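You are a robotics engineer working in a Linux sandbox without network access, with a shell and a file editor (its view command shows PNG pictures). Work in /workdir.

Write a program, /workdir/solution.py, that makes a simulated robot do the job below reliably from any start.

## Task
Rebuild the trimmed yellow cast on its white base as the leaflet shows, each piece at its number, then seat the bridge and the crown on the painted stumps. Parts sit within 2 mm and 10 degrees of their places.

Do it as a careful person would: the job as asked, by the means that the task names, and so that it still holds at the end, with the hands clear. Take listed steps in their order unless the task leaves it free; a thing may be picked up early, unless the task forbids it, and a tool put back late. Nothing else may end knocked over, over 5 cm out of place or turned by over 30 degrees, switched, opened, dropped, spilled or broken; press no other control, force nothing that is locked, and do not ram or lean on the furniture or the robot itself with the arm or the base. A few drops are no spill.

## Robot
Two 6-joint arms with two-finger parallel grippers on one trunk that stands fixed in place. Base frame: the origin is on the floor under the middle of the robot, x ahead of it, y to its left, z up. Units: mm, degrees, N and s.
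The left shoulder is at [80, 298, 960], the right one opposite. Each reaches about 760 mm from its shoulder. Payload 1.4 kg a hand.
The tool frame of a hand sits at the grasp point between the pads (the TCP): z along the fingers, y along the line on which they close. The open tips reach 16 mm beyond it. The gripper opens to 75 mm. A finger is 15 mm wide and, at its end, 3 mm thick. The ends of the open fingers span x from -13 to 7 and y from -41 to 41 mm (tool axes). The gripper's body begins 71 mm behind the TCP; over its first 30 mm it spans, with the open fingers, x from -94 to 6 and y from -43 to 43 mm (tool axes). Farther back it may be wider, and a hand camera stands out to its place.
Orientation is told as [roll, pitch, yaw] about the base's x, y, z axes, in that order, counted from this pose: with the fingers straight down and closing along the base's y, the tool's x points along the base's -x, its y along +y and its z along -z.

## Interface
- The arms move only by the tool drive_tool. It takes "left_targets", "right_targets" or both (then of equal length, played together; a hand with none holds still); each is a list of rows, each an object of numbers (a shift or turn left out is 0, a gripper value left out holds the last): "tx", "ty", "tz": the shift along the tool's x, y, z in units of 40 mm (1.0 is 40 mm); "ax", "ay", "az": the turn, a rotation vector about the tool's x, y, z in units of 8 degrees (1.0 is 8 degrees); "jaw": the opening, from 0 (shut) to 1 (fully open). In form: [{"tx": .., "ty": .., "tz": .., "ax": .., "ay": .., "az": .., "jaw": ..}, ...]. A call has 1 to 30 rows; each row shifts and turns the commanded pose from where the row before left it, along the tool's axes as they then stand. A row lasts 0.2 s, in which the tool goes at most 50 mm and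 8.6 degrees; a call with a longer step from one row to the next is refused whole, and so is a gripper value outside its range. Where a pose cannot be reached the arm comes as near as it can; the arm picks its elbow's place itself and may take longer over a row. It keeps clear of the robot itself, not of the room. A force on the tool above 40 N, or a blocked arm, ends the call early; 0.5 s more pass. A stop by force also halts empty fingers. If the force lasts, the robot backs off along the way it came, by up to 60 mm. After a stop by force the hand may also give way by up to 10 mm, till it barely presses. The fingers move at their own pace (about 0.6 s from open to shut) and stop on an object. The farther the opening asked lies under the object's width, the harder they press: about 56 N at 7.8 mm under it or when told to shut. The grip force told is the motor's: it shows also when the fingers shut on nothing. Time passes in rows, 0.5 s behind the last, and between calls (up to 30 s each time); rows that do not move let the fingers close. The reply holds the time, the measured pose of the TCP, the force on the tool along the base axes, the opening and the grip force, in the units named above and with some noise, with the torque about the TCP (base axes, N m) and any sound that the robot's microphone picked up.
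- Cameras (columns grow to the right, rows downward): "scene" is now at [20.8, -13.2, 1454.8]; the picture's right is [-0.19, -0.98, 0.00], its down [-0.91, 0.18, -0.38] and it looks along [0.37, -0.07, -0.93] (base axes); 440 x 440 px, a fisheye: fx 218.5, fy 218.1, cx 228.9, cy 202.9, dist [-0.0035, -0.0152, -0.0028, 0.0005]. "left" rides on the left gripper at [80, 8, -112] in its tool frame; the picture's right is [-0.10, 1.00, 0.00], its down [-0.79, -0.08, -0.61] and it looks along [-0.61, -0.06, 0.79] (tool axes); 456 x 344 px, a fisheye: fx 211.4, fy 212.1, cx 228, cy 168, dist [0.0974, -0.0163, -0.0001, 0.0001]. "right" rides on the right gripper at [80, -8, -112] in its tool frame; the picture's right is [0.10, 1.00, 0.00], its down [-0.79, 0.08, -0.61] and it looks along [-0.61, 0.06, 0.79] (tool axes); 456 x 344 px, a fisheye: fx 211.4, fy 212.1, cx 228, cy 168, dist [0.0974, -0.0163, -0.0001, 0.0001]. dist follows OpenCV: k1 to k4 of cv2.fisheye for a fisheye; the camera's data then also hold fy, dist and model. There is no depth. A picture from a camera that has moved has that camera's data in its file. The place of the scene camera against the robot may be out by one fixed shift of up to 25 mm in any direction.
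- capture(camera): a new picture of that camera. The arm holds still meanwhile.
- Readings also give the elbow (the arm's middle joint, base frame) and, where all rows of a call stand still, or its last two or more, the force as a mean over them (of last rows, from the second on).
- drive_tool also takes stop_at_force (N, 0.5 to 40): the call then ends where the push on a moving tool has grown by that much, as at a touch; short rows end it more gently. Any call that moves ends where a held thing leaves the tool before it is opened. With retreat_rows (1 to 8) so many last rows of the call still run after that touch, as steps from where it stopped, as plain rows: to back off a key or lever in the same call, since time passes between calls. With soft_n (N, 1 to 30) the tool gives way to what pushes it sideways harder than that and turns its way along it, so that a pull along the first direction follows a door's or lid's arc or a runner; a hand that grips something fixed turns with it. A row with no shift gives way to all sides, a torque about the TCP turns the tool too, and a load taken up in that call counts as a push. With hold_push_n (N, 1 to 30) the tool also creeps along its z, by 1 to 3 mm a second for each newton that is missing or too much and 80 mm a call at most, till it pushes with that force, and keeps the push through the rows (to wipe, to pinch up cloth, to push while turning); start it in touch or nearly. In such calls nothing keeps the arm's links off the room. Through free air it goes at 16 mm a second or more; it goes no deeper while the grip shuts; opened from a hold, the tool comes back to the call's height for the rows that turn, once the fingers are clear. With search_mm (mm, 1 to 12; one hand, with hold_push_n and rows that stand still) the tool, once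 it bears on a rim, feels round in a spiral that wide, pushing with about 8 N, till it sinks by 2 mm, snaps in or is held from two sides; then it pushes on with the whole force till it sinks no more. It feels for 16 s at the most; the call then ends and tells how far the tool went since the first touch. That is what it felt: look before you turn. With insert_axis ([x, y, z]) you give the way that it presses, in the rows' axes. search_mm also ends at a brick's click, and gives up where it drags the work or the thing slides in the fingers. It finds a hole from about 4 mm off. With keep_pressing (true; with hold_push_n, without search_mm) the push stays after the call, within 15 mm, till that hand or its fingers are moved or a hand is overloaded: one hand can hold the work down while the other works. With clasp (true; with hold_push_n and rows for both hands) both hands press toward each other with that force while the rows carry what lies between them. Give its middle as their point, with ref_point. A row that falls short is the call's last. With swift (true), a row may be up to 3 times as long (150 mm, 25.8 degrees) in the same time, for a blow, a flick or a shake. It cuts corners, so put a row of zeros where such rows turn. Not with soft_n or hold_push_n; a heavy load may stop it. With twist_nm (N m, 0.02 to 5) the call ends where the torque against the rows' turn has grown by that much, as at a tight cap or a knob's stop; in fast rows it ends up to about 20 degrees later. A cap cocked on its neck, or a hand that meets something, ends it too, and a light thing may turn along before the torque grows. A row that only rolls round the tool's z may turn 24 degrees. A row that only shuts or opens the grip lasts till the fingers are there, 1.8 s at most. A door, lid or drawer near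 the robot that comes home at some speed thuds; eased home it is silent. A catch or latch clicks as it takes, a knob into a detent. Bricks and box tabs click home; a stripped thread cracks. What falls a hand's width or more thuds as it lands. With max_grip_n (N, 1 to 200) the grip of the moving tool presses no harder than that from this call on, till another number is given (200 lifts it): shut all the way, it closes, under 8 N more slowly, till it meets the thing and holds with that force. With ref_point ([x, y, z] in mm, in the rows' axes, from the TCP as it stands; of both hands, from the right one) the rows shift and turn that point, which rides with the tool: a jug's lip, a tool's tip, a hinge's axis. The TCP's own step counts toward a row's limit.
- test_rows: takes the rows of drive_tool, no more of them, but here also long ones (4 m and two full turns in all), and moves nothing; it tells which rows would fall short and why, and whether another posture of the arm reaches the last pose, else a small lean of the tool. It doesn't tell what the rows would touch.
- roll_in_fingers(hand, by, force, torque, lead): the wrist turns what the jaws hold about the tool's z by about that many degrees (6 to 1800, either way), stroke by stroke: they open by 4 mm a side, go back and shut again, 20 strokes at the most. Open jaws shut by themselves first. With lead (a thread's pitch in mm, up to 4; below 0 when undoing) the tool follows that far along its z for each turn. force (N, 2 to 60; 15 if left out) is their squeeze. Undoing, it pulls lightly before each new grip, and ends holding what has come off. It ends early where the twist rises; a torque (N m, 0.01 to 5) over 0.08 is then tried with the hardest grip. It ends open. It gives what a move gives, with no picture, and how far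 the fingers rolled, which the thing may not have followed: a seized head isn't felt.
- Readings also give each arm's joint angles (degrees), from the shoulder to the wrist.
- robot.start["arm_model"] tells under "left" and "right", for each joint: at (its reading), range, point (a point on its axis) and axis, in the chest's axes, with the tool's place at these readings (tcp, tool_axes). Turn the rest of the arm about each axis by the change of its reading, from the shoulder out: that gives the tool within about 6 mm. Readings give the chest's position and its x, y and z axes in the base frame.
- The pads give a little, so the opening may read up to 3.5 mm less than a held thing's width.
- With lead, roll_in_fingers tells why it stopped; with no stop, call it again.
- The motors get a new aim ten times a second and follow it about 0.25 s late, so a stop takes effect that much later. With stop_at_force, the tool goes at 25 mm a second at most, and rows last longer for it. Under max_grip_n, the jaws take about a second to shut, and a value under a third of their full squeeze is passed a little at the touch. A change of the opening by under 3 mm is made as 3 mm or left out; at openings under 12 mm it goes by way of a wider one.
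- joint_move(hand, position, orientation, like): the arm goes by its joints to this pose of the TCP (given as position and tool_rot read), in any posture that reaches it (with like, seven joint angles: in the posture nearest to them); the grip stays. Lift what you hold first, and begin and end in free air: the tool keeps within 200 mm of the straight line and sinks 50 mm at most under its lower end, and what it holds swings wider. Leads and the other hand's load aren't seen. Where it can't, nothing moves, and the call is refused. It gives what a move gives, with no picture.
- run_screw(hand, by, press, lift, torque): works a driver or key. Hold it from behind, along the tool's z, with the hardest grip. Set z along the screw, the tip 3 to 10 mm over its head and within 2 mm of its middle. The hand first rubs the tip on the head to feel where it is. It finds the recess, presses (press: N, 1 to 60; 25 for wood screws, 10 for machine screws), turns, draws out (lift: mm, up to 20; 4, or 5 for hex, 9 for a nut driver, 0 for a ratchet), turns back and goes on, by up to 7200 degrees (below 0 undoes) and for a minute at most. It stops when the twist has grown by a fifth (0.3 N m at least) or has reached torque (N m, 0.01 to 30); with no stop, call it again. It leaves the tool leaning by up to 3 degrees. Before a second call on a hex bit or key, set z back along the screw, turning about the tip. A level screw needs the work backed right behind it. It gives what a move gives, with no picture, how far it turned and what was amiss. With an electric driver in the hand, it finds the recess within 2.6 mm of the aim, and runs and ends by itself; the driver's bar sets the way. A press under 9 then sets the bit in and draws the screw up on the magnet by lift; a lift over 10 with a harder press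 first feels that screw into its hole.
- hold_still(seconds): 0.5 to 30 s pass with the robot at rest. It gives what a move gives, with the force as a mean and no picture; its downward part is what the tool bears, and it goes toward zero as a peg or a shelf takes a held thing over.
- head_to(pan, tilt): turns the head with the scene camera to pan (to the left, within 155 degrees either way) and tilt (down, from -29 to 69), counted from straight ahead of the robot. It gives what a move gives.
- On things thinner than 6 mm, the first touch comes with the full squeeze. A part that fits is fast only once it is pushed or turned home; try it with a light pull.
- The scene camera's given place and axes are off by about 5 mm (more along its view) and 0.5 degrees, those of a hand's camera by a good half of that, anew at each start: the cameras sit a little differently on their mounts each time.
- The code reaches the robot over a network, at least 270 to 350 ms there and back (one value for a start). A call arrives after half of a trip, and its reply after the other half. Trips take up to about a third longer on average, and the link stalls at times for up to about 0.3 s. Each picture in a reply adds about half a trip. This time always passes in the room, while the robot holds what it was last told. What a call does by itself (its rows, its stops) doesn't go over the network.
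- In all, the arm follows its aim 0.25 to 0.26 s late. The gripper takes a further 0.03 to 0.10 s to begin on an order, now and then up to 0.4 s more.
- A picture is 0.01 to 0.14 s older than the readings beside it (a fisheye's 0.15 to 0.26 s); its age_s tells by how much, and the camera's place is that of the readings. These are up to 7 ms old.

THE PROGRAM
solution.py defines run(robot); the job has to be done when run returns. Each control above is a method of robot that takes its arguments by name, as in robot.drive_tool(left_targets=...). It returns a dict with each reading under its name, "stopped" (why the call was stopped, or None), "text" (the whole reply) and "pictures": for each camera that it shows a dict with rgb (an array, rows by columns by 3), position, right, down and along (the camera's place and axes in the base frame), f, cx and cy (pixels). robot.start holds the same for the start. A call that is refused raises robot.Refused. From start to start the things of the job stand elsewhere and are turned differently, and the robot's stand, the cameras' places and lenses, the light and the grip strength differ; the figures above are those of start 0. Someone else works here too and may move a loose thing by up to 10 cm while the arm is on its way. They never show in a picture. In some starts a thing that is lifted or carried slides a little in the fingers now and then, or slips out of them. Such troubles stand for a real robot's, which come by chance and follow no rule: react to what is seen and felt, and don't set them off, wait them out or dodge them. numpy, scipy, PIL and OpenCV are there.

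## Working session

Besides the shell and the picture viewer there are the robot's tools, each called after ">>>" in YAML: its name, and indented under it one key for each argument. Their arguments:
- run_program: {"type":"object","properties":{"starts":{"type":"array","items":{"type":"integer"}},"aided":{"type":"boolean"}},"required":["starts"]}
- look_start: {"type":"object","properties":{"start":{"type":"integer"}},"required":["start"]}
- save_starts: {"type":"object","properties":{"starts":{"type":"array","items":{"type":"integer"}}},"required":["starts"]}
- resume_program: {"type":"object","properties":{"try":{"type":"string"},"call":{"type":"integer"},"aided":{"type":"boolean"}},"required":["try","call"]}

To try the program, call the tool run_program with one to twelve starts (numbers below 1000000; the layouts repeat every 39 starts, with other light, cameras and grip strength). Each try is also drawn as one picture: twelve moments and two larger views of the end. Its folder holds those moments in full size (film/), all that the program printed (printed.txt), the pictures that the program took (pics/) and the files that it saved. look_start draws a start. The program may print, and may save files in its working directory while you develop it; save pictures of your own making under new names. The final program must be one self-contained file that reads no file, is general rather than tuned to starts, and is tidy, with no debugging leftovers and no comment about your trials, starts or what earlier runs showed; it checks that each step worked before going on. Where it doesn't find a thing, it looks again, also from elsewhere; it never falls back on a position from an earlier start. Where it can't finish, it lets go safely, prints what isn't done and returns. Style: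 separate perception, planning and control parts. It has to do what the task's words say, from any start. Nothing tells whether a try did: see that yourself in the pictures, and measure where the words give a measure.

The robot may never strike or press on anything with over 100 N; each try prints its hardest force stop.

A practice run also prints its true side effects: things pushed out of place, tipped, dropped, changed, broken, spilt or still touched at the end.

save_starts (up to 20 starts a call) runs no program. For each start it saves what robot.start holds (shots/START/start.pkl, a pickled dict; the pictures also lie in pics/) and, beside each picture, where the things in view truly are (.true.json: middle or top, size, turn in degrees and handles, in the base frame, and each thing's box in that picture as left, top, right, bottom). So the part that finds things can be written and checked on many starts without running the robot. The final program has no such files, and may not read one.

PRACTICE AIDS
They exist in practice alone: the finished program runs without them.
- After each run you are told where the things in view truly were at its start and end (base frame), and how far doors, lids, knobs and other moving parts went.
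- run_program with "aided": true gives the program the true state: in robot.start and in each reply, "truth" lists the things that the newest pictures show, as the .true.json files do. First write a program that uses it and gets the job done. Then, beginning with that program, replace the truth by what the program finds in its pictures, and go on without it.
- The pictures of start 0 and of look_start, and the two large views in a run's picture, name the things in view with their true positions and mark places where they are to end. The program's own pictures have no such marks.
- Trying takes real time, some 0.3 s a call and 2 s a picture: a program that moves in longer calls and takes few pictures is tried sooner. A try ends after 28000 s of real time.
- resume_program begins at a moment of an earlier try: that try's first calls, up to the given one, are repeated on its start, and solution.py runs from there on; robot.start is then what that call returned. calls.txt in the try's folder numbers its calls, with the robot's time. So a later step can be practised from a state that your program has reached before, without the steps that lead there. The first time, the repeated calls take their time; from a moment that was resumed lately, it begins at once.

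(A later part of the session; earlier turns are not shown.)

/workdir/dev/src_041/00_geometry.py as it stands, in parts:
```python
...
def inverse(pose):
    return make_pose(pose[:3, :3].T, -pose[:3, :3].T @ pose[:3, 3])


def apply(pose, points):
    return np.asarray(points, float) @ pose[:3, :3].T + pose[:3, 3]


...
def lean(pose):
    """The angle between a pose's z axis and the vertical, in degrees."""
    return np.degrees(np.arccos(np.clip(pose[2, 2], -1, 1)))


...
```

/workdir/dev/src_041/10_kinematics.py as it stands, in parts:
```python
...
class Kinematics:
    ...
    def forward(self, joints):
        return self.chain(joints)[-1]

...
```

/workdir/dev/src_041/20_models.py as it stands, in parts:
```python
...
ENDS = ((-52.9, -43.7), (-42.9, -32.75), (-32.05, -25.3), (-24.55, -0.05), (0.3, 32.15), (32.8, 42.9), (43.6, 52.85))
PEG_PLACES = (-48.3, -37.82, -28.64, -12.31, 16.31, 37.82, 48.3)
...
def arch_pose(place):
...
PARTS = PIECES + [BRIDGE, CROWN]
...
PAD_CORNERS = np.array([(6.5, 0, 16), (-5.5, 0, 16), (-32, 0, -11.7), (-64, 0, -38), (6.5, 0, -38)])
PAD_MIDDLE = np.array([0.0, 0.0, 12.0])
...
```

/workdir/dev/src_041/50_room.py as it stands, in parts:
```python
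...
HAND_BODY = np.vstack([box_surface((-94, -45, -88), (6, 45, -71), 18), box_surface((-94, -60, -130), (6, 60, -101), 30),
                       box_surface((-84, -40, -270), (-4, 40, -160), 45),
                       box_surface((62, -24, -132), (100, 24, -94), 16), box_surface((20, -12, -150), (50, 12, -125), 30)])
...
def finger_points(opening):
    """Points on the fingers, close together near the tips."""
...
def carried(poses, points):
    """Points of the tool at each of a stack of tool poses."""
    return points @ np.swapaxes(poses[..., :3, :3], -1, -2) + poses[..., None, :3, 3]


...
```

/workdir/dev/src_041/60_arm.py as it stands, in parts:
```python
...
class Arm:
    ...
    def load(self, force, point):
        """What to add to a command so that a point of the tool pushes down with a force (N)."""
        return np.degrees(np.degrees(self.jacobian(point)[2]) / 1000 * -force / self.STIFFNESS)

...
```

View /workdir/dev/a.png

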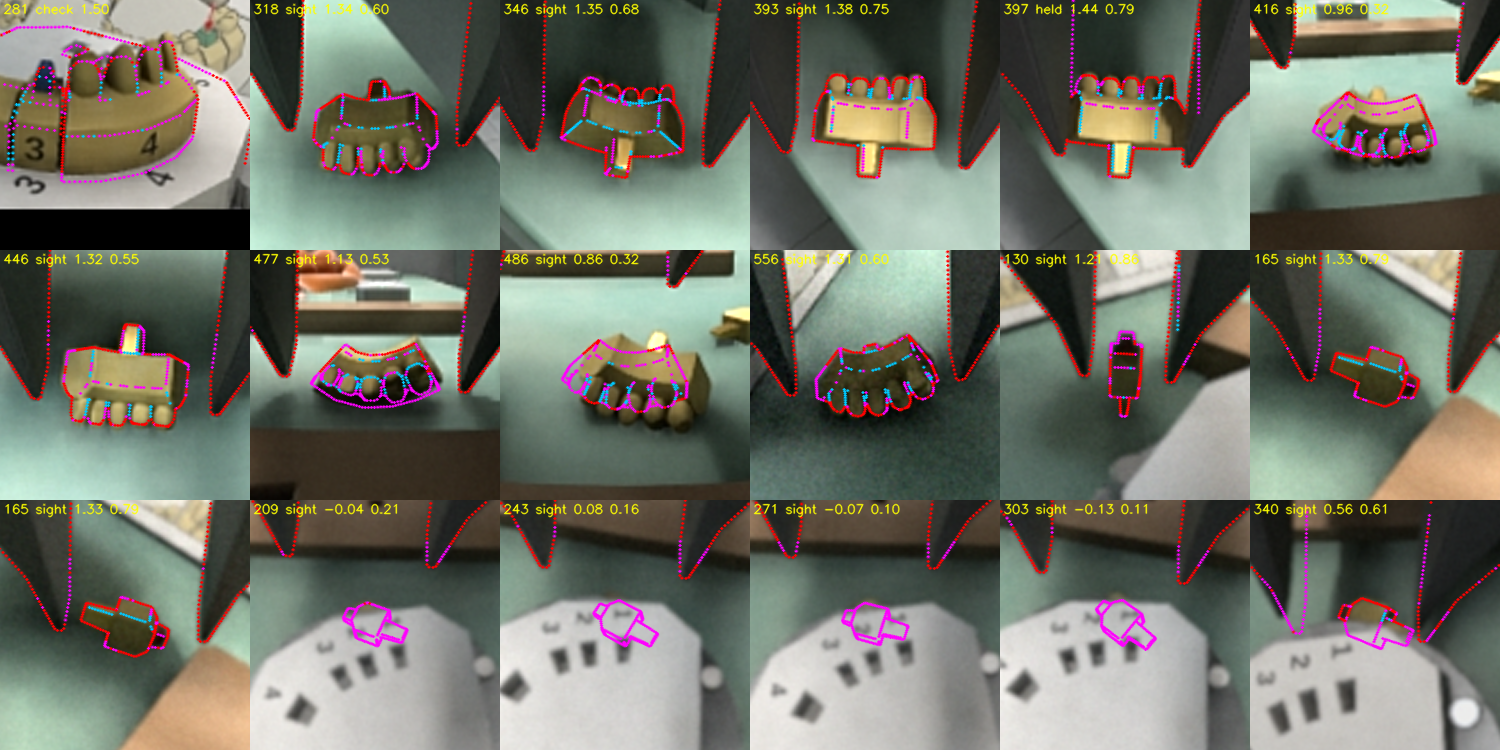

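```bash
cd /workdir && cat > dev/t_moves.py <<'E'
exec(open("dev/env.py").read())
for d in sorted(sum([glob.glob('runs/%s*'%a) for a in sys.argv[1:]],[])):
    L=pickle.load(open(d+'/log.pkl','rb')); last={}; out=[]; held=set()
    for e in L:
        if e['kind']=='shot' and e.get('truth'):
            own=e['parts'][0][0].name if e['parts'] else '?'
            for t in e['truth']:
                k=t['name']+(str(t['centre'][1]>-30 and t['centre'][0]<470) if 'die rack' in t['name'] else ''); c=np.array(t['centre'])
                if k in last and (np.linalg.norm(c-last[k][1])>4 or abs(t.get('tilt',0)-last[k][3])>20) and own not in k and last[k][2] not in k:
                    out.append('%s %d-%d %s>%s tilt %d'%(k,last[k][0],e['call'],last[k][1].round().astype(int),c.round().astype(int),t.get('tilt',0)))
                last[k]=(e['call'],c,own,t.get('tilt',0))
    print(d[5:],'; '.join(out))
E
python dev/t_moves.py 041; for s in 1 12 13 15 19; do echo == $s; grep -B1 -E '^[0-9]+ *$' runs/041_start$s/say.txt | grep -v '^--' | cut -c1-130; done
```

```text
041_start1 
041_start11 white cast base 194-206 [562  95 767]>[577  89 767] tilt 0; porcelain bridge 372-376 [439 188 766]>[444 179 766] tilt 0; wooden die rackFalse 810-817 [616  -8 753]>[627 -10 753] tilt 0
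041_start12 
041_start13 
041_start14 
041_start15 
041_start16 
041_start19 
041_start3 wooden die rackTrue 496-500 [387  17 753]>[392  12 753] tilt 0
041_start9 wooden die rackFalse 111-111 [291 -51 753]>[ 491 -202  753] tilt 0; wooden die rackFalse 111-113 [ 491 -202  753]>[291 -51 753] tilt 0; wooden die rackFalse 113-113 [291 -51 753]>[ 491 -202  753] tilt 0; wooden die rackFalse 113-115 [ 491 -202  753]>[291 -51 753] tilt 0; wooden die rackFalse 115-115 [291 -51 753]>[ 491 -202  753] tilt 0; wooden die rackFalse 115-117 [ 491 -202  753]>[291 -51 753] tilt 0; wooden die rackFalse 117-117 [291 -51 753]>[ 491 -202  753] tilt 0; wooden die rackFalse 117-121 [ 491 -202  753]>[291 -51 753] tilt 0; wooden die rackFalse 121-121 [291 -51 753]>[ 491 -202  753] tilt 0; wooden die rackFalse 124-124 [ 491 -202  753]>[291 -51 753] tilt 0; wooden die rackFalse 124-126 [291 -51 753]>[ 491 -202  753] tilt 0; wooden die rackFalse 126-126 [ 491 -202  753]>[291 -51 753] tilt 0; wooden die rackFalse 126-128 [291 -51 753]>[ 491 -202  753] tilt 0; wooden die rackFalse 128-128 [ 491 -202  753]>[291 -51 753] tilt 0; wooden die rackFalse 128-130 [291 -51 753]>[ 491 -202  753] tilt 0; wooden die rackFalse 130-130 [ 491 -202  753]>[291 -51 753] tilt 0; wooden die rackFalse 130-132 [291 -51 753]>[ 491 -202  753] tilt 0; wooden die rackFalse 132-132 [ 491 -202  753]>[291 -51 753] tilt 0; wooden die rackFalse 132-134 [291 -51 753]>[ 491 -202  753] tilt 0; wooden die rackFalse 134-134 [ 491 -202  753]>[291 -51 753] tilt 0; wooden die rackFalse 141-141 [291 -51 753]>[ 491 -202  753] tilt 0; wooden die rackFalse 141-144 [ 491 -202  753]>[291 -51 753] tilt 0; wooden die rackFalse 144-144 [291 -51 753]>[ 491 -202  753] tilt 0; wooden die rackFalse 144-146 [ 491 -202  753]>[291 -51 753] tilt 0; wooden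 die rackFalse 146-146 [291 -51 753]>[ 491 -202  753] tilt 0; wooden die rackFalse 146-149 [ 491 -202  753]>[291 -51 753] tilt 0; wooden die rackFalse 149-149 [291 -51 753]>[ 491 -202  753] tilt 0; wooden die rackFalse 149-151 [ 491 -202  753]>[291 -51 753] tilt 0; wooden die rackFalse 151-151 [291 -51 753]>[ 491 -202  753] tilt 0; wooden die rackFalse 151-153 [ 491 -202  753]>[291 -51 753] tilt 0; wooden die rackFalse 153-153 [291 -51 753]>[ 491 -202  753] tilt 0; wooden die rackFalse 153-155 [ 491 -202  753]>[291 -51 753] tilt 0; wooden die rackFalse 155-155 [291 -51 753]>[ 491 -202  753] tilt 0; wooden die rackFalse 155-159 [ 491 -202  753]>[291 -51 753] tilt 0; wooden die rackFalse 159-159 [291 -51 753]>[ 491 -202  753] tilt 0; wooden die rackFalse 162-162 [ 491 -202  753]>[291 -51 753] tilt 0; wooden die rackFalse 162-164 [291 -51 753]>[ 491 -202  753] tilt 0; wooden die rackFalse 164-164 [ 491 -202  753]>[291 -51 753] tilt 0; wooden die rackFalse 164-166 [291 -51 753]>[ 491 -202  753] tilt 0; wooden die rackFalse 166-166 [ 491 -202  753]>[291 -51 753] tilt 0; wooden die rackFalse 166-168 [291 -51 753]>[ 491 -202  753] tilt 0; wooden die rackFalse 168-168 [ 491 -202  753]>[291 -51 753] tilt 0; wooden die rackFalse 168-170 [291 -51 753]>[ 491 -202  753] tilt 0; wooden die rackFalse 170-170 [ 491 -202  753]>[291 -51 753] tilt 0; wooden die rackFalse 170-172 [291 -51 753]>[ 491 -202  753] tilt 0; wooden die rackFalse 172-172 [ 491 -202  753]>[291 -51 753] tilt 0; wooden die rackFalse 172-174 [291 -51 753]>[ 491 -202  753] tilt 0; wooden die rackFalse 174-174 [ 491 -202  753]>[291 -51 753] tilt 0; wooden die rackFalse 174-181 [291 -51 753]>[ 491 -202  753] tilt 0; wooden die rackFalse 181-181 [ 491 -202  753]>[291 -51 753] tilt 0; wooden die rackFalse 184-184 [291 -51 753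]>[ 491 -202  753] tilt 0; wooden die rackFalse 184-186 [ 491 -202  753]>[291 -51 753] tilt 0; wooden die rackFalse 186-186 [291 -51 753]>[ 491 -202  753] tilt 0; wooden die rackFalse 186-189 [ 491 -202  753]>[291 -51 753] tilt 0; wooden die rackFalse 189-189 [291 -51 753]>[ 491 -202  753] tilt 0; wooden die rackFalse 189-191 [ 491 -202  753]>[291 -51 753] tilt 0; wooden die rackFalse 191-191 [291 -51 753]>[ 491 -202  753] tilt 0; wooden die rackFalse 191-195 [ 491 -202  753]>[291 -51 753] tilt 0; wooden die rackFalse 195-195 [291 -51 753]>[ 491 -202  753] tilt 0; wooden die rackFalse 198-198 [ 491 -202  753]>[291 -51 753] tilt 0; wooden die rackFalse 198-200 [291 -51 753]>[ 491 -202  753] tilt 0; wooden die rackFalse 200-200 [ 491 -202  753]>[291 -51 753] tilt 0; wooden die rackFalse 200-202 [291 -51 753]>[ 491 -202  753] tilt 0; wooden die rackFalse 202-202 [ 491 -202  753]>[291 -51 753] tilt 0; wooden die rackFalse 202-204 [291 -51 753]>[ 491 -202  753] tilt 0; wooden die rackFalse 204-204 [ 491 -202  753]>[291 -51 753] tilt 0; wooden die rackFalse 204-206 [291 -51 753]>[ 491 -202  753] tilt 0; wooden die rackFalse 206-206 [ 491 -202  753]>[291 -51 753] tilt 0; wooden die rackFalse 206-208 [291 -51 753]>[ 491 -202  753] tilt 0; wooden die rackFalse 208-208 [ 491 -202  753]>[291 -51 753] tilt 0; wooden die rackFalse 208-210 [291 -51 753]>[ 491 -202  753] tilt 0; wooden die rackFalse 210-210 [ 491 -202  753]>[291 -51 753] tilt 0; wooden die rackFalse 210-212 [291 -51 753]>[ 491 -202  753] tilt 0; wooden die rackFalse 212-212 [ 491 -202  753]>[291 -51 753] tilt 0; wooden die rackFalse 219-219 [291 -51 753]>[ 491 -202  753] tilt 0; wooden die rackFalse 219-222 [ 491 -202  753]>[291 -51 753] tilt 0; wooden die rackFalse 222-222 [291 -51 753]>[ 491 -202  753] tilt 0; wooden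 die rackFalse 222-224 [ 491 -202  753]>[291 -51 753] tilt 0; wooden die rackFalse 224-224 [291 -51 753]>[ 491 -202  753] tilt 0; wooden die rackFalse 224-227 [ 491 -202  753]>[291 -51 753] tilt 0; wooden die rackFalse 227-227 [291 -51 753]>[ 491 -202  753] tilt 0; wooden die rackFalse 227-229 [ 491 -202  753]>[291 -51 753] tilt 0; wooden die rackFalse 229-229 [291 -51 753]>[ 491 -202  753] tilt 0; wooden die rackFalse 229-231 [ 491 -202  753]>[291 -51 753] tilt 0; wooden die rackFalse 231-231 [291 -51 753]>[ 491 -202  753] tilt 0; wooden die rackFalse 231-235 [ 491 -202  753]>[291 -51 753] tilt 0; wooden die rackFalse 235-235 [291 -51 753]>[ 491 -202  753] tilt 0; wooden die rackFalse 238-238 [ 491 -202  753]>[291 -51 753] tilt 0; wooden die rackFalse 238-240 [291 -51 753]>[ 491 -202  753] tilt 0; wooden die rackFalse 240-240 [ 491 -202  753]>[291 -51 753] tilt 0; wooden die rackFalse 240-242 [291 -51 753]>[ 491 -202  753] tilt 0; wooden die rackFalse 242-242 [ 491 -202  753]>[291 -51 753] tilt 0; wooden die rackFalse 242-244 [291 -51 753]>[ 491 -202  753] tilt 0; wooden die rackFalse 244-244 [ 491 -202  753]>[291 -51 753] tilt 0; wooden die rackFalse 244-246 [291 -51 753]>[ 491 -202  753] tilt 0; wooden die rackFalse 246-246 [ 491 -202  753]>[291 -51 753] tilt 0; wooden die rackFalse 246-248 [291 -51 753]>[ 491 -202  753] tilt 0; wooden die rackFalse 248-248 [ 491 -202  753]>[291 -51 753] tilt 0; wooden die rackFalse 248-250 [291 -51 753]>[ 491 -202  753] tilt 0; wooden die rackFalse 250-250 [ 491 -202  753]>[291 -51 753] tilt 0; wooden die rackFalse 250-252 [291 -51 753]>[ 491 -202  753] tilt 0; wooden die rackFalse 252-252 [ 491 -202  753]>[291 -51 753] tilt 0; wooden die rackFalse 259-259 [291 -51 753]>[ 491 -202  753] tilt 0; wooden die rackFalse 279-279 [ 491 -202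  753]>[291 -51 753] tilt 0; wooden die rackFalse 279-281 [291 -51 753]>[ 491 -202  753] tilt 0; wooden die rackFalse 281-281 [ 491 -202  753]>[291 -51 753] tilt 0; wooden die rackFalse 281-283 [291 -51 753]>[ 491 -202  753] tilt 0; wooden die rackFalse 283-283 [ 491 -202  753]>[291 -51 753] tilt 0; wooden die rackFalse 283-285 [291 -51 753]>[ 491 -202  753] tilt 0; wooden die rackFalse 285-285 [ 491 -202  753]>[291 -51 753] tilt 0; wooden die rackFalse 285-287 [291 -51 753]>[ 491 -202  753] tilt 0; wooden die rackFalse 287-287 [ 491 -202  753]>[291 -51 753] tilt 0; wooden die rackFalse 287-289 [291 -51 753]>[ 491 -202  753] tilt 0; wooden die rackFalse 289-289 [ 491 -202  753]>[291 -51 753] tilt 0; wooden die rackFalse 289-291 [291 -51 753]>[ 491 -202  753] tilt 0; wooden die rackFalse 291-291 [ 491 -202  753]>[291 -51 753] tilt 0; wooden die rackFalse 291-299 [291 -51 753]>[ 491 -202  753] tilt 0; wooden die rackFalse 299-299 [ 491 -202  753]>[291 -51 753] tilt 0; wooden die rackFalse 303-303 [291 -51 753]>[ 491 -202  753] tilt 0; wooden die rackFalse 303-305 [ 491 -202  753]>[291 -51 753] tilt 0; wooden die rackFalse 305-305 [291 -51 753]>[ 491 -202  753] tilt 0; wooden die rackFalse 305-308 [ 491 -202  753]>[291 -51 753] tilt 0; wooden die rackFalse 308-308 [291 -51 753]>[ 491 -202  753] tilt 0; wooden die rackFalse 308-310 [ 491 -202  753]>[291 -51 753] tilt 0; wooden die rackFalse 310-310 [291 -51 753]>[ 491 -202  753] tilt 0; wooden die rackFalse 310-312 [ 491 -202  753]>[291 -51 753] tilt 0; wooden die rackFalse 312-312 [291 -51 753]>[ 491 -202  753] tilt 0; wooden die rackFalse 312-316 [ 491 -202  753]>[291 -51 753] tilt 0; wooden die rackFalse 316-316 [291 -51 753]>[ 491 -202  753] tilt 0; wooden die rackFalse 316-320 [ 491 -202  753]>[291 -51 753] tilt 0; wooden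 die rackFalse 320-320 [291 -51 753]>[ 491 -202  753] tilt 0; wooden die rackFalse 320-322 [ 491 -202  753]>[291 -51 753] tilt 0; wooden die rackFalse 322-322 [291 -51 753]>[ 491 -202  753] tilt 0; wooden die rackFalse 322-324 [ 491 -202  753]>[291 -51 753] tilt 0; wooden die rackFalse 324-324 [291 -51 753]>[ 491 -202  753] tilt 0; wooden die rackFalse 324-326 [ 491 -202  753]>[291 -51 753] tilt 0; wooden die rackFalse 326-326 [291 -51 753]>[ 491 -202  753] tilt 0; wooden die rackFalse 326-328 [ 491 -202  753]>[291 -51 753] tilt 0; wooden die rackFalse 328-328 [291 -51 753]>[ 491 -202  753] tilt 0; wooden die rackFalse 328-330 [ 491 -202  753]>[291 -51 753] tilt 0; wooden die rackFalse 330-330 [291 -51 753]>[ 491 -202  753] tilt 0; wooden die rackFalse 330-332 [ 491 -202  753]>[291 -51 753] tilt 0; wooden die rackFalse 332-332 [291 -51 753]>[ 491 -202  753] tilt 0; wooden die rackFalse 332-334 [ 491 -202  753]>[291 -51 753] tilt 0; wooden die rackFalse 334-334 [291 -51 753]>[ 491 -202  753] tilt 0; wooden die rackFalse 334-336 [ 491 -202  753]>[291 -51 753] tilt 0; wooden die rackFalse 336-336 [291 -51 753]>[ 491 -202  753] tilt 0; wooden die rackFalse 344-344 [ 491 -202  753]>[291 -51 753] tilt 0; wooden die rackFalse 344-348 [291 -51 753]>[ 491 -202  753] tilt 0; wooden die rackFalse 348-348 [ 491 -202  753]>[291 -51 753] tilt 0; wooden die rackFalse 348-350 [291 -51 753]>[ 491 -202  753] tilt 0; wooden die rackFalse 350-350 [ 491 -202  753]>[291 -51 753] tilt 0; wooden die rackFalse 350-353 [291 -51 753]>[ 491 -202  753] tilt 0; wooden die rackFalse 353-353 [ 491 -202  753]>[291 -51 753] tilt 0; wooden die rackFalse 353-355 [291 -51 753]>[ 491 -202  753] tilt 0; wooden die rackFalse 355-355 [ 491 -202  753]>[291 -51 753] tilt 0; wooden die rackFalse 355-359 [291 -51 753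]>[ 491 -202  753] tilt 0; wooden die rackFalse 359-359 [ 491 -202  753]>[291 -51 753] tilt 0; wooden die rackFalse 362-362 [291 -51 753]>[ 491 -202  753] tilt 0; wooden die rackFalse 362-372 [ 491 -202  753]>[291 -51 753] tilt 0; wooden die rackFalse 372-372 [291 -51 753]>[ 491 -202  753] tilt 0; wooden die rackFalse 372-375 [ 491 -202  753]>[291 -51 753] tilt 0; wooden die rackFalse 375-375 [291 -51 753]>[ 491 -202  753] tilt 0; wooden die rackFalse 375-377 [ 491 -202  753]>[291 -51 753] tilt 0; wooden die rackFalse 377-377 [291 -51 753]>[ 491 -202  753] tilt 0; wooden die rackFalse 377-380 [ 491 -202  753]>[291 -51 753] tilt 0; wooden die rackFalse 380-380 [291 -51 753]>[ 491 -202  753] tilt 0; wooden die rackFalse 380-382 [ 491 -202  753]>[291 -51 753] tilt 0; wooden die rackFalse 382-382 [291 -51 753]>[ 491 -202  753] tilt 0; wooden die rackFalse 382-384 [ 491 -202  753]>[291 -51 753] tilt 0; wooden die rackFalse 384-384 [291 -51 753]>[ 491 -202  753] tilt 0; wooden die rackFalse 384-388 [ 491 -202  753]>[291 -51 753] tilt 0; wooden die rackFalse 388-388 [291 -51 753]>[ 491 -202  753] tilt 0; wooden die rackFalse 388-392 [ 491 -202  753]>[291 -51 753] tilt 0; wooden die rackFalse 392-392 [291 -51 753]>[ 491 -202  753] tilt 0; wooden die rackFalse 392-403 [ 491 -202  753]>[291 -51 753] tilt 0; wooden die rackFalse 403-403 [291 -51 753]>[ 491 -202  753] tilt 0; wooden die rackFalse 403-407 [ 491 -202  753]>[291 -51 753] tilt 0; wooden die rackFalse 407-407 [291 -51 753]>[ 491 -202  753] tilt 0; wooden die rackFalse 407-409 [ 491 -202  753]>[291 -51 753] tilt 0; wooden die rackFalse 409-409 [291 -51 753]>[ 491 -202  753] tilt 0; wooden die rackFalse 409-412 [ 491 -202  753]>[291 -51 753] tilt 0; wooden die rackFalse 412-412 [291 -51 753]>[ 491 -202  753] tilt 0; wooden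 die rackFalse 412-414 [ 491 -202  753]>[291 -51 753] tilt 0; wooden die rackFalse 414-414 [291 -51 753]>[ 491 -202  753] tilt 0; wooden die rackFalse 414-416 [ 491 -202  753]>[291 -51 753] tilt 0; wooden die rackFalse 416-416 [291 -51 753]>[ 491 -202  753] tilt 0; wooden die rackFalse 416-420 [ 491 -202  753]>[291 -51 753] tilt 0; wooden die rackFalse 420-420 [291 -51 753]>[ 491 -202  753] tilt 0; wooden die rackFalse 420-423 [ 491 -202  753]>[291 -51 753] tilt 0; wooden die rackFalse 423-423 [291 -51 753]>[ 491 -202  753] tilt 0; wooden die rackFalse 423-425 [ 491 -202  753]>[291 -51 753] tilt 0; wooden die rackFalse 425-425 [291 -51 753]>[ 491 -202  753] tilt 0; wooden die rackFalse 425-427 [ 491 -202  753]>[291 -51 753] tilt 0; wooden die rackFalse 427-427 [291 -51 753]>[ 491 -202  753] tilt 0; wooden die rackFalse 427-429 [ 491 -202  753]>[291 -51 753] tilt 0; wooden die rackFalse 429-429 [291 -51 753]>[ 491 -202  753] tilt 0; wooden die rackFalse 429-431 [ 491 -202  753]>[291 -51 753] tilt 0; wooden die rackFalse 431-431 [291 -51 753]>[ 491 -202  753] tilt 0; wooden die rackFalse 431-433 [ 491 -202  753]>[291 -51 753] tilt 0; wooden die rackFalse 433-433 [291 -51 753]>[ 491 -202  753] tilt 0; wooden die rackFalse 433-435 [ 491 -202  753]>[291 -51 753] tilt 0; wooden die rackFalse 435-435 [291 -51 753]>[ 491 -202  753] tilt 0; wooden die rackFalse 435-437 [ 491 -202  753]>[291 -51 753] tilt 0; wooden die rackFalse 437-437 [291 -51 753]>[ 491 -202  753] tilt 0; wooden die rackFalse 437-439 [ 491 -202  753]>[291 -51 753] tilt 0; wooden die rackFalse 439-439 [291 -51 753]>[ 491 -202  753] tilt 0; wooden die rackFalse 439-441 [ 491 -202  753]>[291 -51 753] tilt 0; wooden die rackFalse 441-441 [291 -51 753]>[ 491 -202  753] tilt 0; wooden die rackFalse 441-444 [ 491 -202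  753]>[291 -51 753] tilt 0; wooden die rackFalse 444-444 [291 -51 753]>[ 491 -202  753] tilt 0; wooden die rackFalse 444-446 [ 491 -202  753]>[291 -51 753] tilt 0; wooden die rackFalse 446-446 [291 -51 753]>[ 491 -202  753] tilt 0; wooden die rackFalse 446-448 [ 491 -202  753]>[291 -51 753] tilt 0; wooden die rackFalse 448-448 [291 -51 753]>[ 491 -202  753] tilt 0; wooden die rackFalse 448-450 [ 491 -202  753]>[291 -51 753] tilt 0; wooden die rackFalse 450-450 [291 -51 753]>[ 491 -202  753] tilt 0; wooden die rackFalse 450-452 [ 491 -202  753]>[291 -51 753] tilt 0; wooden die rackFalse 452-452 [291 -51 753]>[ 491 -202  753] tilt 0; wooden die rackFalse 452-454 [ 491 -202  753]>[291 -51 753] tilt 0; wooden die rackFalse 454-454 [291 -51 753]>[ 491 -202  753] tilt 0; wooden die rackFalse 462-462 [ 491 -202  753]>[291 -51 753] tilt 0; wooden die rackFalse 474-474 [291 -51 753]>[ 491 -202  753] tilt 0; wooden die rackFalse 474-476 [ 491 -202  753]>[291 -51 753] tilt 0; wooden die rackFalse 476-476 [291 -51 753]>[ 491 -202  753] tilt 0; wooden die rackFalse 476-479 [ 491 -202  753]>[291 -51 754] tilt 0; wooden die rackFalse 479-479 [291 -51 754]>[ 491 -202  753] tilt 0; wooden die rackFalse 479-481 [ 491 -202  753]>[291 -51 753] tilt 0; wooden die rackFalse 481-481 [291 -51 753]>[ 491 -202  753] tilt 0; wooden die rackFalse 481-483 [ 491 -202  753]>[291 -51 753] tilt 0; wooden die rackFalse 483-483 [291 -51 753]>[ 491 -202  753] tilt 0; wooden die rackFalse 483-485 [ 491 -202  753]>[291 -51 753] tilt 0; wooden die rackFalse 485-485 [291 -51 753]>[ 491 -202  753] tilt 0; wooden die rackFalse 485-489 [ 491 -202  753]>[291 -51 753] tilt 0; wooden die rackFalse 489-489 [291 -51 753]>[ 491 -202  753] tilt 0; wooden die rackFalse 492-492 [ 491 -202  753]>[291 -51 753] tilt 0; wooden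 die rackFalse 492-494 [291 -51 753]>[ 491 -202  753] tilt 0; wooden die rackFalse 494-494 [ 491 -202  753]>[291 -51 753] tilt 0; wooden die rackFalse 494-496 [291 -51 753]>[ 491 -202  753] tilt 0; wooden die rackFalse 496-496 [ 491 -202  753]>[291 -51 753] tilt 0; wooden die rackFalse 496-498 [291 -51 753]>[ 491 -202  753] tilt 0; wooden die rackFalse 498-498 [ 491 -202  753]>[291 -51 753] tilt 0; wooden die rackFalse 498-500 [291 -51 753]>[ 491 -202  753] tilt 0; wooden die rackFalse 500-500 [ 491 -202  753]>[291 -51 753] tilt 0; wooden die rackFalse 500-502 [291 -51 753]>[ 491 -202  753] tilt 0; wooden die rackFalse 502-502 [ 491 -202  753]>[291 -51 753] tilt 0; wooden die rackFalse 502-504 [291 -51 753]>[ 491 -202  753] tilt 0; wooden die rackFalse 504-504 [ 491 -202  753]>[291 -51 753] tilt 0; wooden die rackFalse 504-511 [291 -51 753]>[ 491 -202  753] tilt 0; wooden die rackFalse 511-511 [ 491 -202  753]>[291 -51 753] tilt 0; wooden die rackFalse 511-514 [291 -51 753]>[ 491 -202  753] tilt 0; wooden die rackFalse 533-536 [ 490 -203  753]>[291 -51 753] tilt 0; wooden die rackFalse 536-536 [291 -51 753]>[ 490 -203  753] tilt 0; wooden die rackFalse 536-538 [ 490 -203  753]>[291 -51 753] tilt 0; wooden die rackFalse 538-538 [291 -51 753]>[ 490 -203  753] tilt 0; wooden die rackFalse 540-540 [ 490 -203  753]>[291 -51 753] tilt 0; wooden die rackFalse 540-542 [291 -51 753]>[ 490 -203  753] tilt 0; wooden die rackFalse 542-542 [ 490 -203  753]>[291 -51 753] tilt 0; wooden die rackFalse 542-544 [291 -51 753]>[ 490 -203  753] tilt 0; wooden die rackFalse 544-544 [ 490 -203  753]>[291 -51 753] tilt 0; wooden die rackFalse 546-546 [291 -51 753]>[ 490 -203  753] tilt 0; wooden die rackFalse 546-548 [ 490 -203  753]>[291 -51 753] tilt 0; wooden die rackFalse 548-548 [291 -51 753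]>[ 490 -203  753] tilt 0; wooden die rackFalse 548-550 [ 490 -203  753]>[291 -51 753] tilt 0; wooden die rackFalse 550-550 [291 -51 753]>[ 490 -203  753] tilt 0; wooden die rackFalse 550-553 [ 490 -203  753]>[291 -51 753] tilt 0; wooden die rackFalse 553-553 [291 -51 753]>[ 490 -203  753] tilt 0; wooden die rackFalse 553-555 [ 490 -203  753]>[291 -51 753] tilt 0; wooden die rackFalse 555-555 [291 -51 753]>[ 490 -203  753] tilt 0; wooden die rackFalse 555-557 [ 490 -203  753]>[291 -51 753] tilt 0; wooden die rackFalse 557-557 [291 -51 753]>[ 490 -203  753] tilt 0; wooden die rackFalse 557-559 [ 490 -203  753]>[291 -51 753] tilt 0; wooden die rackFalse 559-559 [291 -51 753]>[ 490 -203  753] tilt 0; wooden die rackFalse 559-561 [ 490 -203  753]>[291 -51 753] tilt 0; wooden die rackFalse 561-561 [291 -51 753]>[ 490 -203  753] tilt 0; wooden die rackFalse 561-564 [ 490 -203  753]>[291 -51 753] tilt 0; wooden die rackFalse 564-564 [291 -51 753]>[ 490 -203  753] tilt 0; wooden die rackFalse 569-569 [ 490 -203  753]>[291 -51 753] tilt 0; wooden die rackFalse 569-580 [291 -51 753]>[ 490 -203  753] tilt 0; wooden die rackFalse 580-580 [ 490 -203  753]>[291 -51 753] tilt 0; wooden die rackFalse 580-589 [291 -51 753]>[ 490 -203  753] tilt 0; wooden die rackFalse 589-589 [ 490 -203  753]>[291 -51 753] tilt 0; wooden die rackFalse 589-612 [291 -51 753]>[ 490 -203  753] tilt 0; wooden die rackFalse 612-612 [ 490 -203  753]>[291 -51 753] tilt 0; wooden die rackFalse 612-614 [291 -51 753]>[ 490 -203  753] tilt 0; wooden die rackFalse 614-614 [ 490 -203  753]>[291 -51 753] tilt 0; wooden die rackFalse 614-616 [291 -51 753]>[ 490 -203  753] tilt 0; wooden die rackFalse 616-616 [ 490 -203  753]>[291 -51 753] tilt 0; wooden die rackFalse 616-618 [291 -51 753]>[ 490 -203  753] tilt 0; wooden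 die rackFalse 618-618 [ 490 -203  753]>[291 -51 753] tilt 0; wooden die rackFalse 618-621 [291 -51 753]>[ 490 -203  753] tilt 0; wooden die rackFalse 621-621 [ 490 -203  753]>[291 -51 753] tilt 0; wooden die rackFalse 621-623 [291 -51 753]>[ 490 -203  753] tilt 0; wooden die rackFalse 623-623 [ 490 -203  753]>[291 -51 753] tilt 0; wooden die rackFalse 623-627 [291 -51 753]>[ 490 -203  753] tilt 0; wooden die rackFalse 627-627 [ 490 -203  753]>[291 -51 753] tilt 0; wooden die rackFalse 627-630 [291 -51 753]>[ 490 -203  753] tilt 0; wooden die rackFalse 630-630 [ 490 -203  753]>[291 -51 753] tilt 0; wooden die rackFalse 630-642 [291 -51 753]>[ 490 -203  753] tilt 0; wooden die rackFalse 642-642 [ 490 -203  753]>[291 -51 753] tilt 0; wooden die rackFalse 642-646 [291 -51 753]>[ 490 -203  753] tilt 0; wooden die rackFalse 646-646 [ 490 -203  753]>[291 -51 753] tilt 0; wooden die rackFalse 646-648 [291 -51 753]>[ 490 -203  753] tilt 0; wooden die rackFalse 648-648 [ 490 -203  753]>[291 -51 753] tilt 0; wooden die rackFalse 648-652 [291 -51 753]>[ 490 -203  753] tilt 0; wooden die rackFalse 652-652 [ 490 -203  753]>[291 -51 753] tilt 0; wooden die rackFalse 652-654 [291 -51 753]>[ 490 -203  753] tilt 0; wooden die rackFalse 654-654 [ 490 -203  753]>[291 -51 753] tilt 0; wooden die rackFalse 654-658 [291 -51 753]>[ 490 -203  753] tilt 0; wooden die rackFalse 658-658 [ 490 -203  753]>[291 -51 753] tilt 0; wooden die rackFalse 658-661 [291 -51 753]>[ 490 -203  753] tilt 0; wooden die rackFalse 661-661 [ 490 -203  753]>[291 -51 753] tilt 0; wooden die rackFalse 661-671 [291 -51 753]>[ 490 -203  753] tilt 0; wooden die rackFalse 671-671 [ 490 -203  753]>[291 -51 753] tilt 0; wooden die rackFalse 671-694 [291 -51 753]>[ 490 -203  753] tilt 0; wooden die rackFalse 694-694 [ 490 -203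  753]>[291 -51 753] tilt 0; wooden die rackFalse 694-696 [291 -51 753]>[ 490 -203  753] tilt 0; wooden die rackFalse 696-696 [ 490 -203  753]>[291 -51 753] tilt 0; wooden die rackFalse 696-699 [291 -51 753]>[ 490 -203  753] tilt 0; wooden die rackFalse 699-699 [ 490 -203  753]>[291 -51 753] tilt 0; wooden die rackFalse 699-701 [291 -51 753]>[ 490 -203  753] tilt 0; wooden die rackFalse 701-701 [ 490 -203  753]>[291 -51 753] tilt 0; wooden die rackFalse 701-705 [291 -51 753]>[ 490 -203  753] tilt 0; wooden die rackFalse 705-705 [ 490 -203  753]>[291 -51 753] tilt 0; wooden die rackFalse 708-708 [291 -51 753]>[ 490 -203  753] tilt 0; wooden die rackFalse 708-719 [ 490 -203  753]>[291 -51 753] tilt 0; wooden die rackFalse 719-719 [291 -51 753]>[ 490 -203  753] tilt 0; wooden die rackFalse 719-747 [ 490 -203  753]>[291 -51 753] tilt 0; wooden die rackFalse 747-747 [291 -51 753]>[ 490 -203  753] tilt 0; wooden die rackFalse 747-749 [ 490 -203  753]>[291 -51 753] tilt 0; wooden die rackFalse 749-749 [291 -51 753]>[ 490 -203  753] tilt 0; wooden die rackFalse 749-752 [ 490 -203  753]>[291 -51 753] tilt 0; wooden die rackFalse 752-752 [291 -51 753]>[ 490 -203  753] tilt 0; wooden die rackFalse 752-754 [ 490 -203  753]>[291 -51 753] tilt 0; wooden die rackFalse 754-754 [291 -51 753]>[ 490 -203  753] tilt 0; wooden die rackFalse 754-758 [ 490 -203  753]>[291 -51 753] tilt 0; wooden die rackFalse 758-758 [291 -51 753]>[ 490 -203  753] tilt 0; wooden die rackFalse 758-761 [ 490 -203  753]>[291 -51 753] tilt 0; wooden die rackFalse 761-761 [291 -51 753]>[ 490 -203  753] tilt 0; wooden die rackFalse 761-771 [ 490 -203  753]>[291 -51 753] tilt 0; wooden die rackFalse 771-771 [291 -51 753]>[ 490 -203  753] tilt 0; wooden die rackFalse 771-792 [ 490 -203  753]>[291 -51 753] tilt 0; wooden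 die rackFalse 792-792 [291 -51 753]>[ 490 -203  753] tilt 0; wooden die rackFalse 792-794 [ 490 -203  753]>[291 -51 753] tilt 0; wooden die rackFalse 794-794 [291 -51 753]>[ 490 -203  753] tilt 0; wooden die rackFalse 794-797 [ 490 -203  753]>[291 -51 753] tilt 0; wooden die rackFalse 797-797 [291 -51 753]>[ 490 -203  753] tilt 0; wooden die rackFalse 797-799 [ 490 -203  753]>[291 -51 753] tilt 0; wooden die rackFalse 799-799 [291 -51 753]>[ 490 -203  753] tilt 0; wooden die rackFalse 799-803 [ 490 -203  753]>[291 -51 753] tilt 0; wooden die rackFalse 803-803 [291 -51 753]>[ 490 -203  753] tilt 0; wooden die rackFalse 803-806 [ 490 -203  753]>[291 -51 753] tilt 0; wooden die rackFalse 806-806 [291 -51 753]>[ 490 -203  753] tilt 0; wooden die rackFalse 806-817 [ 490 -203  753]>[291 -51 753] tilt 0; wooden die rackFalse 817-817 [291 -51 753]>[ 490 -203  753] tilt 0; wooden die rackFalse 817-850 [ 490 -203  753]>[291 -51 753] tilt 0; wooden die rackFalse 850-850 [291 -51 753]>[ 490 -203  753] tilt 0; wooden die rackFalse 850-852 [ 490 -203  753]>[291 -51 753] tilt 0; wooden die rackFalse 852-852 [291 -51 753]>[ 490 -203  753] tilt 0; wooden die rackFalse 852-855 [ 490 -203  753]>[291 -51 753] tilt 0; wooden die rackFalse 855-855 [291 -51 753]>[ 490 -203  753] tilt 0; wooden die rackFalse 855-857 [ 490 -203  753]>[291 -51 753] tilt 0; wooden die rackFalse 857-857 [291 -51 753]>[ 490 -203  753] tilt 0; wooden die rackFalse 857-859 [ 490 -203  753]>[291 -51 753] tilt 0; wooden die rackFalse 859-859 [291 -51 753]>[ 490 -203  753] tilt 0; wooden die rackFalse 859-861 [ 490 -203  753]>[291 -51 753] tilt 0; wooden die rackFalse 861-861 [291 -51 753]>[ 490 -203  753] tilt 0; wooden die rackFalse 861-863 [ 490 -203  753]>[291 -51 753] tilt 0; wooden die rackFalse 863-863 [291 -51 753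]>[ 490 -203  753] tilt 0; wooden die rackFalse 863-867 [ 490 -203  753]>[291 -51 753] tilt 0; wooden die rackFalse 867-867 [291 -51 753]>[ 490 -203  753] tilt 0; wooden die rackFalse 867-871 [ 490 -203  753]>[291 -51 753] tilt 0; wooden die rackFalse 871-871 [291 -51 753]>[ 490 -203  753] tilt 0; wooden die rackFalse 871-873 [ 490 -203  753]>[291 -51 753] tilt 0; wooden die rackFalse 873-873 [291 -51 753]>[ 490 -203  753] tilt 0; wooden die rackFalse 873-875 [ 490 -203  753]>[291 -51 753] tilt 0; wooden die rackFalse 875-875 [291 -51 753]>[ 490 -203  753] tilt 0; wooden die rackFalse 875-877 [ 490 -203  753]>[291 -51 753] tilt 0; wooden die rackFalse 877-877 [291 -51 753]>[ 490 -203  753] tilt 0; wooden die rackFalse 877-879 [ 490 -203  753]>[291 -51 753] tilt 0; wooden die rackFalse 879-879 [291 -51 753]>[ 490 -203  753] tilt 0; wooden die rackFalse 879-881 [ 490 -203  753]>[291 -51 753] tilt 0; wooden die rackFalse 881-881 [291 -51 753]>[ 490 -203  753] tilt 0; wooden die rackFalse 881-883 [ 490 -203  753]>[291 -51 753] tilt 0; wooden die rackFalse 883-883 [291 -51 753]>[ 490 -203  753] tilt 0; wooden die rackFalse 883-885 [ 490 -203  753]>[291 -51 753] tilt 0; wooden die rackFalse 885-885 [291 -51 753]>[ 490 -203  753] tilt 0; wooden die rackFalse 885-887 [ 490 -203  753]>[291 -51 753] tilt 0; wooden die rackFalse 887-887 [291 -51 753]>[ 490 -203  753] tilt 0; wooden die rackFalse 887-889 [ 490 -203  753]>[291 -51 753] tilt 0; wooden die rackFalse 889-889 [291 -51 753]>[ 490 -203  753] tilt 0; wooden die rackFalse 889-891 [ 490 -203  753]>[291 -51 753] tilt 0; wooden die rackFalse 891-891 [291 -51 753]>[ 490 -203  753] tilt 0; wooden die rackFalse 891-893 [ 490 -203  753]>[291 -51 753] tilt 0; wooden die rackFalse 893-893 [291 -51 753]>[ 490 -203  753] tilt 0; wooden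 die rackFalse 893-895 [ 490 -203  753]>[291 -51 753] tilt 0; wooden die rackFalse 895-895 [291 -51 753]>[ 490 -203  753] tilt 0; wooden die rackFalse 895-897 [ 490 -203  753]>[291 -51 753] tilt 0; wooden die rackFalse 897-897 [291 -51 753]>[ 490 -203  753] tilt 0; wooden die rackFalse 897-899 [ 490 -203  753]>[291 -51 753] tilt 0; wooden die rackFalse 899-899 [291 -51 753]>[ 490 -203  753] tilt 0; wooden die rackFalse 899-904 [ 490 -203  753]>[291 -51 753] tilt 0; wooden die rackFalse 904-904 [291 -51 753]>[ 490 -203  753] tilt 0; wooden die rackFalse 904-915 [ 490 -203  753]>[291 -51 753] tilt 0; wooden die rackFalse 915-915 [291 -51 753]>[ 490 -203  753] tilt 0; wooden die rackFalse 915-943 [ 490 -203  753]>[291 -51 753] tilt 0; wooden die rackFalse 943-943 [291 -51 753]>[ 490 -203  753] tilt 0; wooden die rackFalse 943-945 [ 490 -203  753]>[291 -51 753] tilt 0; wooden die rackFalse 945-945 [291 -51 753]>[ 490 -203  753] tilt 0; wooden die rackFalse 945-948 [ 490 -203  753]>[291 -51 753] tilt 0; wooden die rackFalse 948-948 [291 -51 753]>[ 490 -203  753] tilt 0; wooden die rackFalse 948-950 [ 490 -203  753]>[291 -51 753] tilt 0; wooden die rackFalse 950-950 [291 -51 753]>[ 490 -203  753] tilt 0; wooden die rackFalse 950-952 [ 490 -203  753]>[291 -51 753] tilt 0; wooden die rackFalse 952-952 [291 -51 753]>[ 490 -203  753] tilt 0; wooden die rackFalse 952-954 [ 490 -203  753]>[291 -51 753] tilt 0; wooden die rackFalse 954-954 [291 -51 753]>[ 490 -203  753] tilt 0; wooden die rackFalse 954-956 [ 490 -203  753]>[291 -51 753] tilt 0; wooden die rackFalse 956-956 [291 -51 753]>[ 490 -203  753] tilt 0; wooden die rackFalse 956-958 [ 490 -203  753]>[291 -51 753] tilt 0; wooden die rackFalse 958-958 [291 -51 753]>[ 490 -203  753] tilt 0; wooden die rackFalse 958-962 [ 490 -203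  753]>[291 -51 753] tilt 0; wooden die rackFalse 962-962 [291 -51 753]>[ 490 -203  753] tilt 0; wooden die rackFalse 962-965 [ 490 -203  753]>[291 -51 753] tilt 0; wooden die rackFalse 965-965 [291 -51 753]>[ 490 -203  753] tilt 0; wooden die rackFalse 965-975 [ 490 -203  753]>[291 -51 753] tilt 0; wooden die rackFalse 975-975 [291 -51 753]>[ 490 -203  753] tilt 0
< truncated lines 11-23 >
....1] 0.4
495
570 put 180 1 [2.5 -1. 3.3 0.1 -0.4 -0.6] -0.4
579
588
655 put 180 1 [2.5 -4. 7.8 -0. -0.1 -0.4] -0.2
661
855 out  [-0.2 -2.8 4.] [-0.4 -0.4 4.1] [-0.4 0.2 3.5] [1.4 -0.1 4.] [1.3 0.2 3.8] [0.8 0.4 3.9] [0.8 -0.1 4.] [0.3 -0.2 4.1] [0.5
855
== 13
362 put 0 1 [1.8 1.8 2.6 0.1 0.1 0.] -0.5
368
411 put 90 1 [1.9 1.9 1.7 -0.2 -0.1 0.4] 0.5
417
== 15
209 put 0 4 [1.4 -0. 4.1 0.2 0.3 1.] -0.6
215
380 put 0 1 [0.8 1.7 4.7 0.1 -0.1 0.1] -0.4
386
536 pick gap piece right tilt 0 off None tries 1 [-0. -0.6 1.1] w 14.0 13.2 sc 1.31 sank [0.3 0.1 -0.]
538
961 CK 8
985
== 19
497 CK 7
513
```

```bash
cd /workdir && python - <<'E'
s=open('dev/t_moves.py').read()
s=s.replace("""k=t['name']+(str(t['centre'][1]>-30 and t['centre'][0]<470) if 'die rack' in t['name'] else ''); c=np.array(t['centre'])""","""k=t['name']; c=np.array(t['centre'])
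                if 'die rack' in k: continue""").replace("'; '.join(out))","'; '.join(out)[:400])")
open('dev/t_moves.py','w').write(s)
E
python - <<'E' | cut -c1-200 | head -30
import pickle,sys
exec(open("/workdir/dev/env.py").read())
L=pickle.load(open('/workdir/runs/041_start14/log.pkl','rb')); prev=None
for e in L:
    if e['kind']=='shot' and e.get('truth') and e['call']<320:
        t=[(tuple(np.round(t['centre'])),t['tilt']) for t in e['truth'] if 'long' in t['name']]
        if t and t!=prev: print(e['call'],e['what'],np.array(t[0][0]),t[0][1]); prev=t
    if e['kind']=='examine' and e['finds'] and 'long' in e['finds'][0][0]: print('ex',e['call'],e['finds'][0][1][:3,3].round(),round(lean(e['finds'][0][1])))
    if e['kind']=='send' and e['call']<286:
        T=Kinematics(e['hand']).forward(e['commands']); P=carried(T,np.vstack([HAND_BODY,finger_points(20)])); d=np.linalg.norm(P-[525,-315,760],axis=2).min()
        if d<35: print('near',e['call'],e['by'],round(d))
E
```

```text
171 held [ 583. -386.  750.] 116
ex 299 [ 586. -393.  750.] 113
ex 302 [ 586. -393.  750.] 113
ex 332 [ 599. -396.  747.] 90
ex 334 [ 597. -396.  747.] 90
ex 360 [ 570. -387.  747.] 90
ex 362 [ 570. -389.  747.] 90
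ex 432 [410. -74. 750.] 113
ex 435 [409. -72. 750.] 113
ex 502 [394. -82. 750.] 113
ex 505 [394. -81. 750.] 113
ex 575 [474. 114. 750.] 113
ex 578 [472. 114. 750.] 113
```

```bash
cd /workdir && cat > dev/t.py <<'E'
exec(open("dev/env.py").read())
P=PARTS[4]
for p in (PARTS[3],P): print(p.name,[(round(lean(r)),tuple(r[2,:3].round(1).tolist())) for r in p.rests])
L=[e for e in pickle.load(open('runs/041_start14/log.pkl','rb')) if e['kind']=='shot' and e['what']=='sight']
own=inverse(arch_pose(PEG_PLACES[4]))
edges=np.array([apply(own@arch_pose(s),[(0,-7.2,0),(0,-7.2,9.85)]) for s in ENDS[4]])
print(PAD_CORNERS.round(1).tolist(),PAD_MIDDLE)
for c,ok in((318,0),(346,0),(375,0),(393,1),(446,1),(478,0),(522,1),(556,0),(591,0)):
    e=min(L,key=lambda e:abs(e['call']-c)); T=e['parts'][0][1]; loc=apply(inverse(e['tool'])@T,edges.reshape(-1,3))
    tr=[t for t in e['truth'] if 'long' in t['name']][0]
    print(e['call'],ok,'lean %d/%d'%(lean(T),tr['tilt']),'pitch %d roll %d'%tuple(np.degrees(np.arcsin(e['tool'][2,:2]))),'edges xz',loc[:,::2].round(1).tolist(),'h',(apply(T,edges.reshape(-1,3))[:,2]-apply(T,P.hull)[:,2].min()).round(1))
E
python dev/t.py | cut -c1-330
```

```text
short front piece [(0, (0.0, 0.0, 1.0)), (90, (0.9, -0.4, 0.0)), (90, (-0.8, -0.6, 0.0)), (112, (0.0, -0.9, -0.4)), (175, (0.1, 0.1, -1.0)), (119, (-0.1, 0.9, -0.5)), (90, (0.1, 1.0, 0.0)), (90, (0.0, -1.0, 0.0)), (48, (0.7, -0.3, 0.7))]
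long front piece [(0, (0.0, 0.0, 1.0)), (114, (-0.0, -0.9, -0.4)), (172, (-0.1, -0.1, -1.0)), (90, (-0.9, -0.4, 0.0)), (113, (0.0, 0.9, -0.4)), (38, (-0.6, -0.3, 0.8)), (90, (0.0, 1.0, -0.0)), (90, (-0.0, -1.0, 0.0))]
[[6.5, 0.0, 16.0], [-5.5, 0.0, 16.0], [-32.0, 0.0, -11.7], [-64.0, 0.0, -38.0], [6.5, 0.0, -38.0]] [ 0.  0. 12.]
318 0 lean 114/116 pitch -23 roll 4 edges xz [[-2.5, 17.0], [7.3, 17.2], [-5.1, 17.2], [4.7, 17.3]] h [10.9  6.8  8.5  4.5]
346 0 lean 91/90 pitch 0 roll -5 edges xz [[0.9, 16.7], [-8.9, 16.8], [1.0, 15.0], [-8.9, 15.1]] h [7.3 7.1 5.5 5.4]
374 0 lean 90/90 pitch -22 roll 4 edges xz [[-1.9, 18.2], [7.3, 14.6], [-3.2, 17.9], [6.0, 14.2]] h [7.5 7.4 5.1 5. ]
393 1 lean 90/90 pitch 22 roll -6 edges xz [[-0.4, 16.3], [-9.4, 12.4], [0.4, 16.1], [-8.6, 12.3]] h [8.1 8.1 4.3 4.3]
446 1 lean 113/116 pitch 0 roll 4 edges xz [[-9.0, 10.2], [0.1, 14.1], [-8.6, 11.4], [0.5, 15.3]] h [11.8  7.9  7.8  3.8]
477 0 lean 89/90 pitch -45 roll 4 edges xz [[2.5, 19.8], [9.2, 12.6], [0.6, 20.1], [7.3, 12.9]] h [7.1 7.2 5.4 5.6]
522 1 lean 113/116 pitch -23 roll 4 edges xz [[-7.8, 19.0], [2.0, 19.1], [-7.0, 18.7], [2.9, 18.8]] h [11.3  7.3  8.1  4.1]
556 0 lean 89/90 pitch -21 roll 4 edges xz [[-0.2, 17.1], [8.9, 13.4], [-1.9, 16.0], [7.2, 12.3]] h [7.  7.  5.6 5.7]
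590 0 lean 113/116 pitch -23 roll 4 edges xz [[-4.5, 17.3], [5.3, 17.2], [-7.1, 17.1], [2.8, 17.1]] h [10.4  6.5  8.9  5. ]
```

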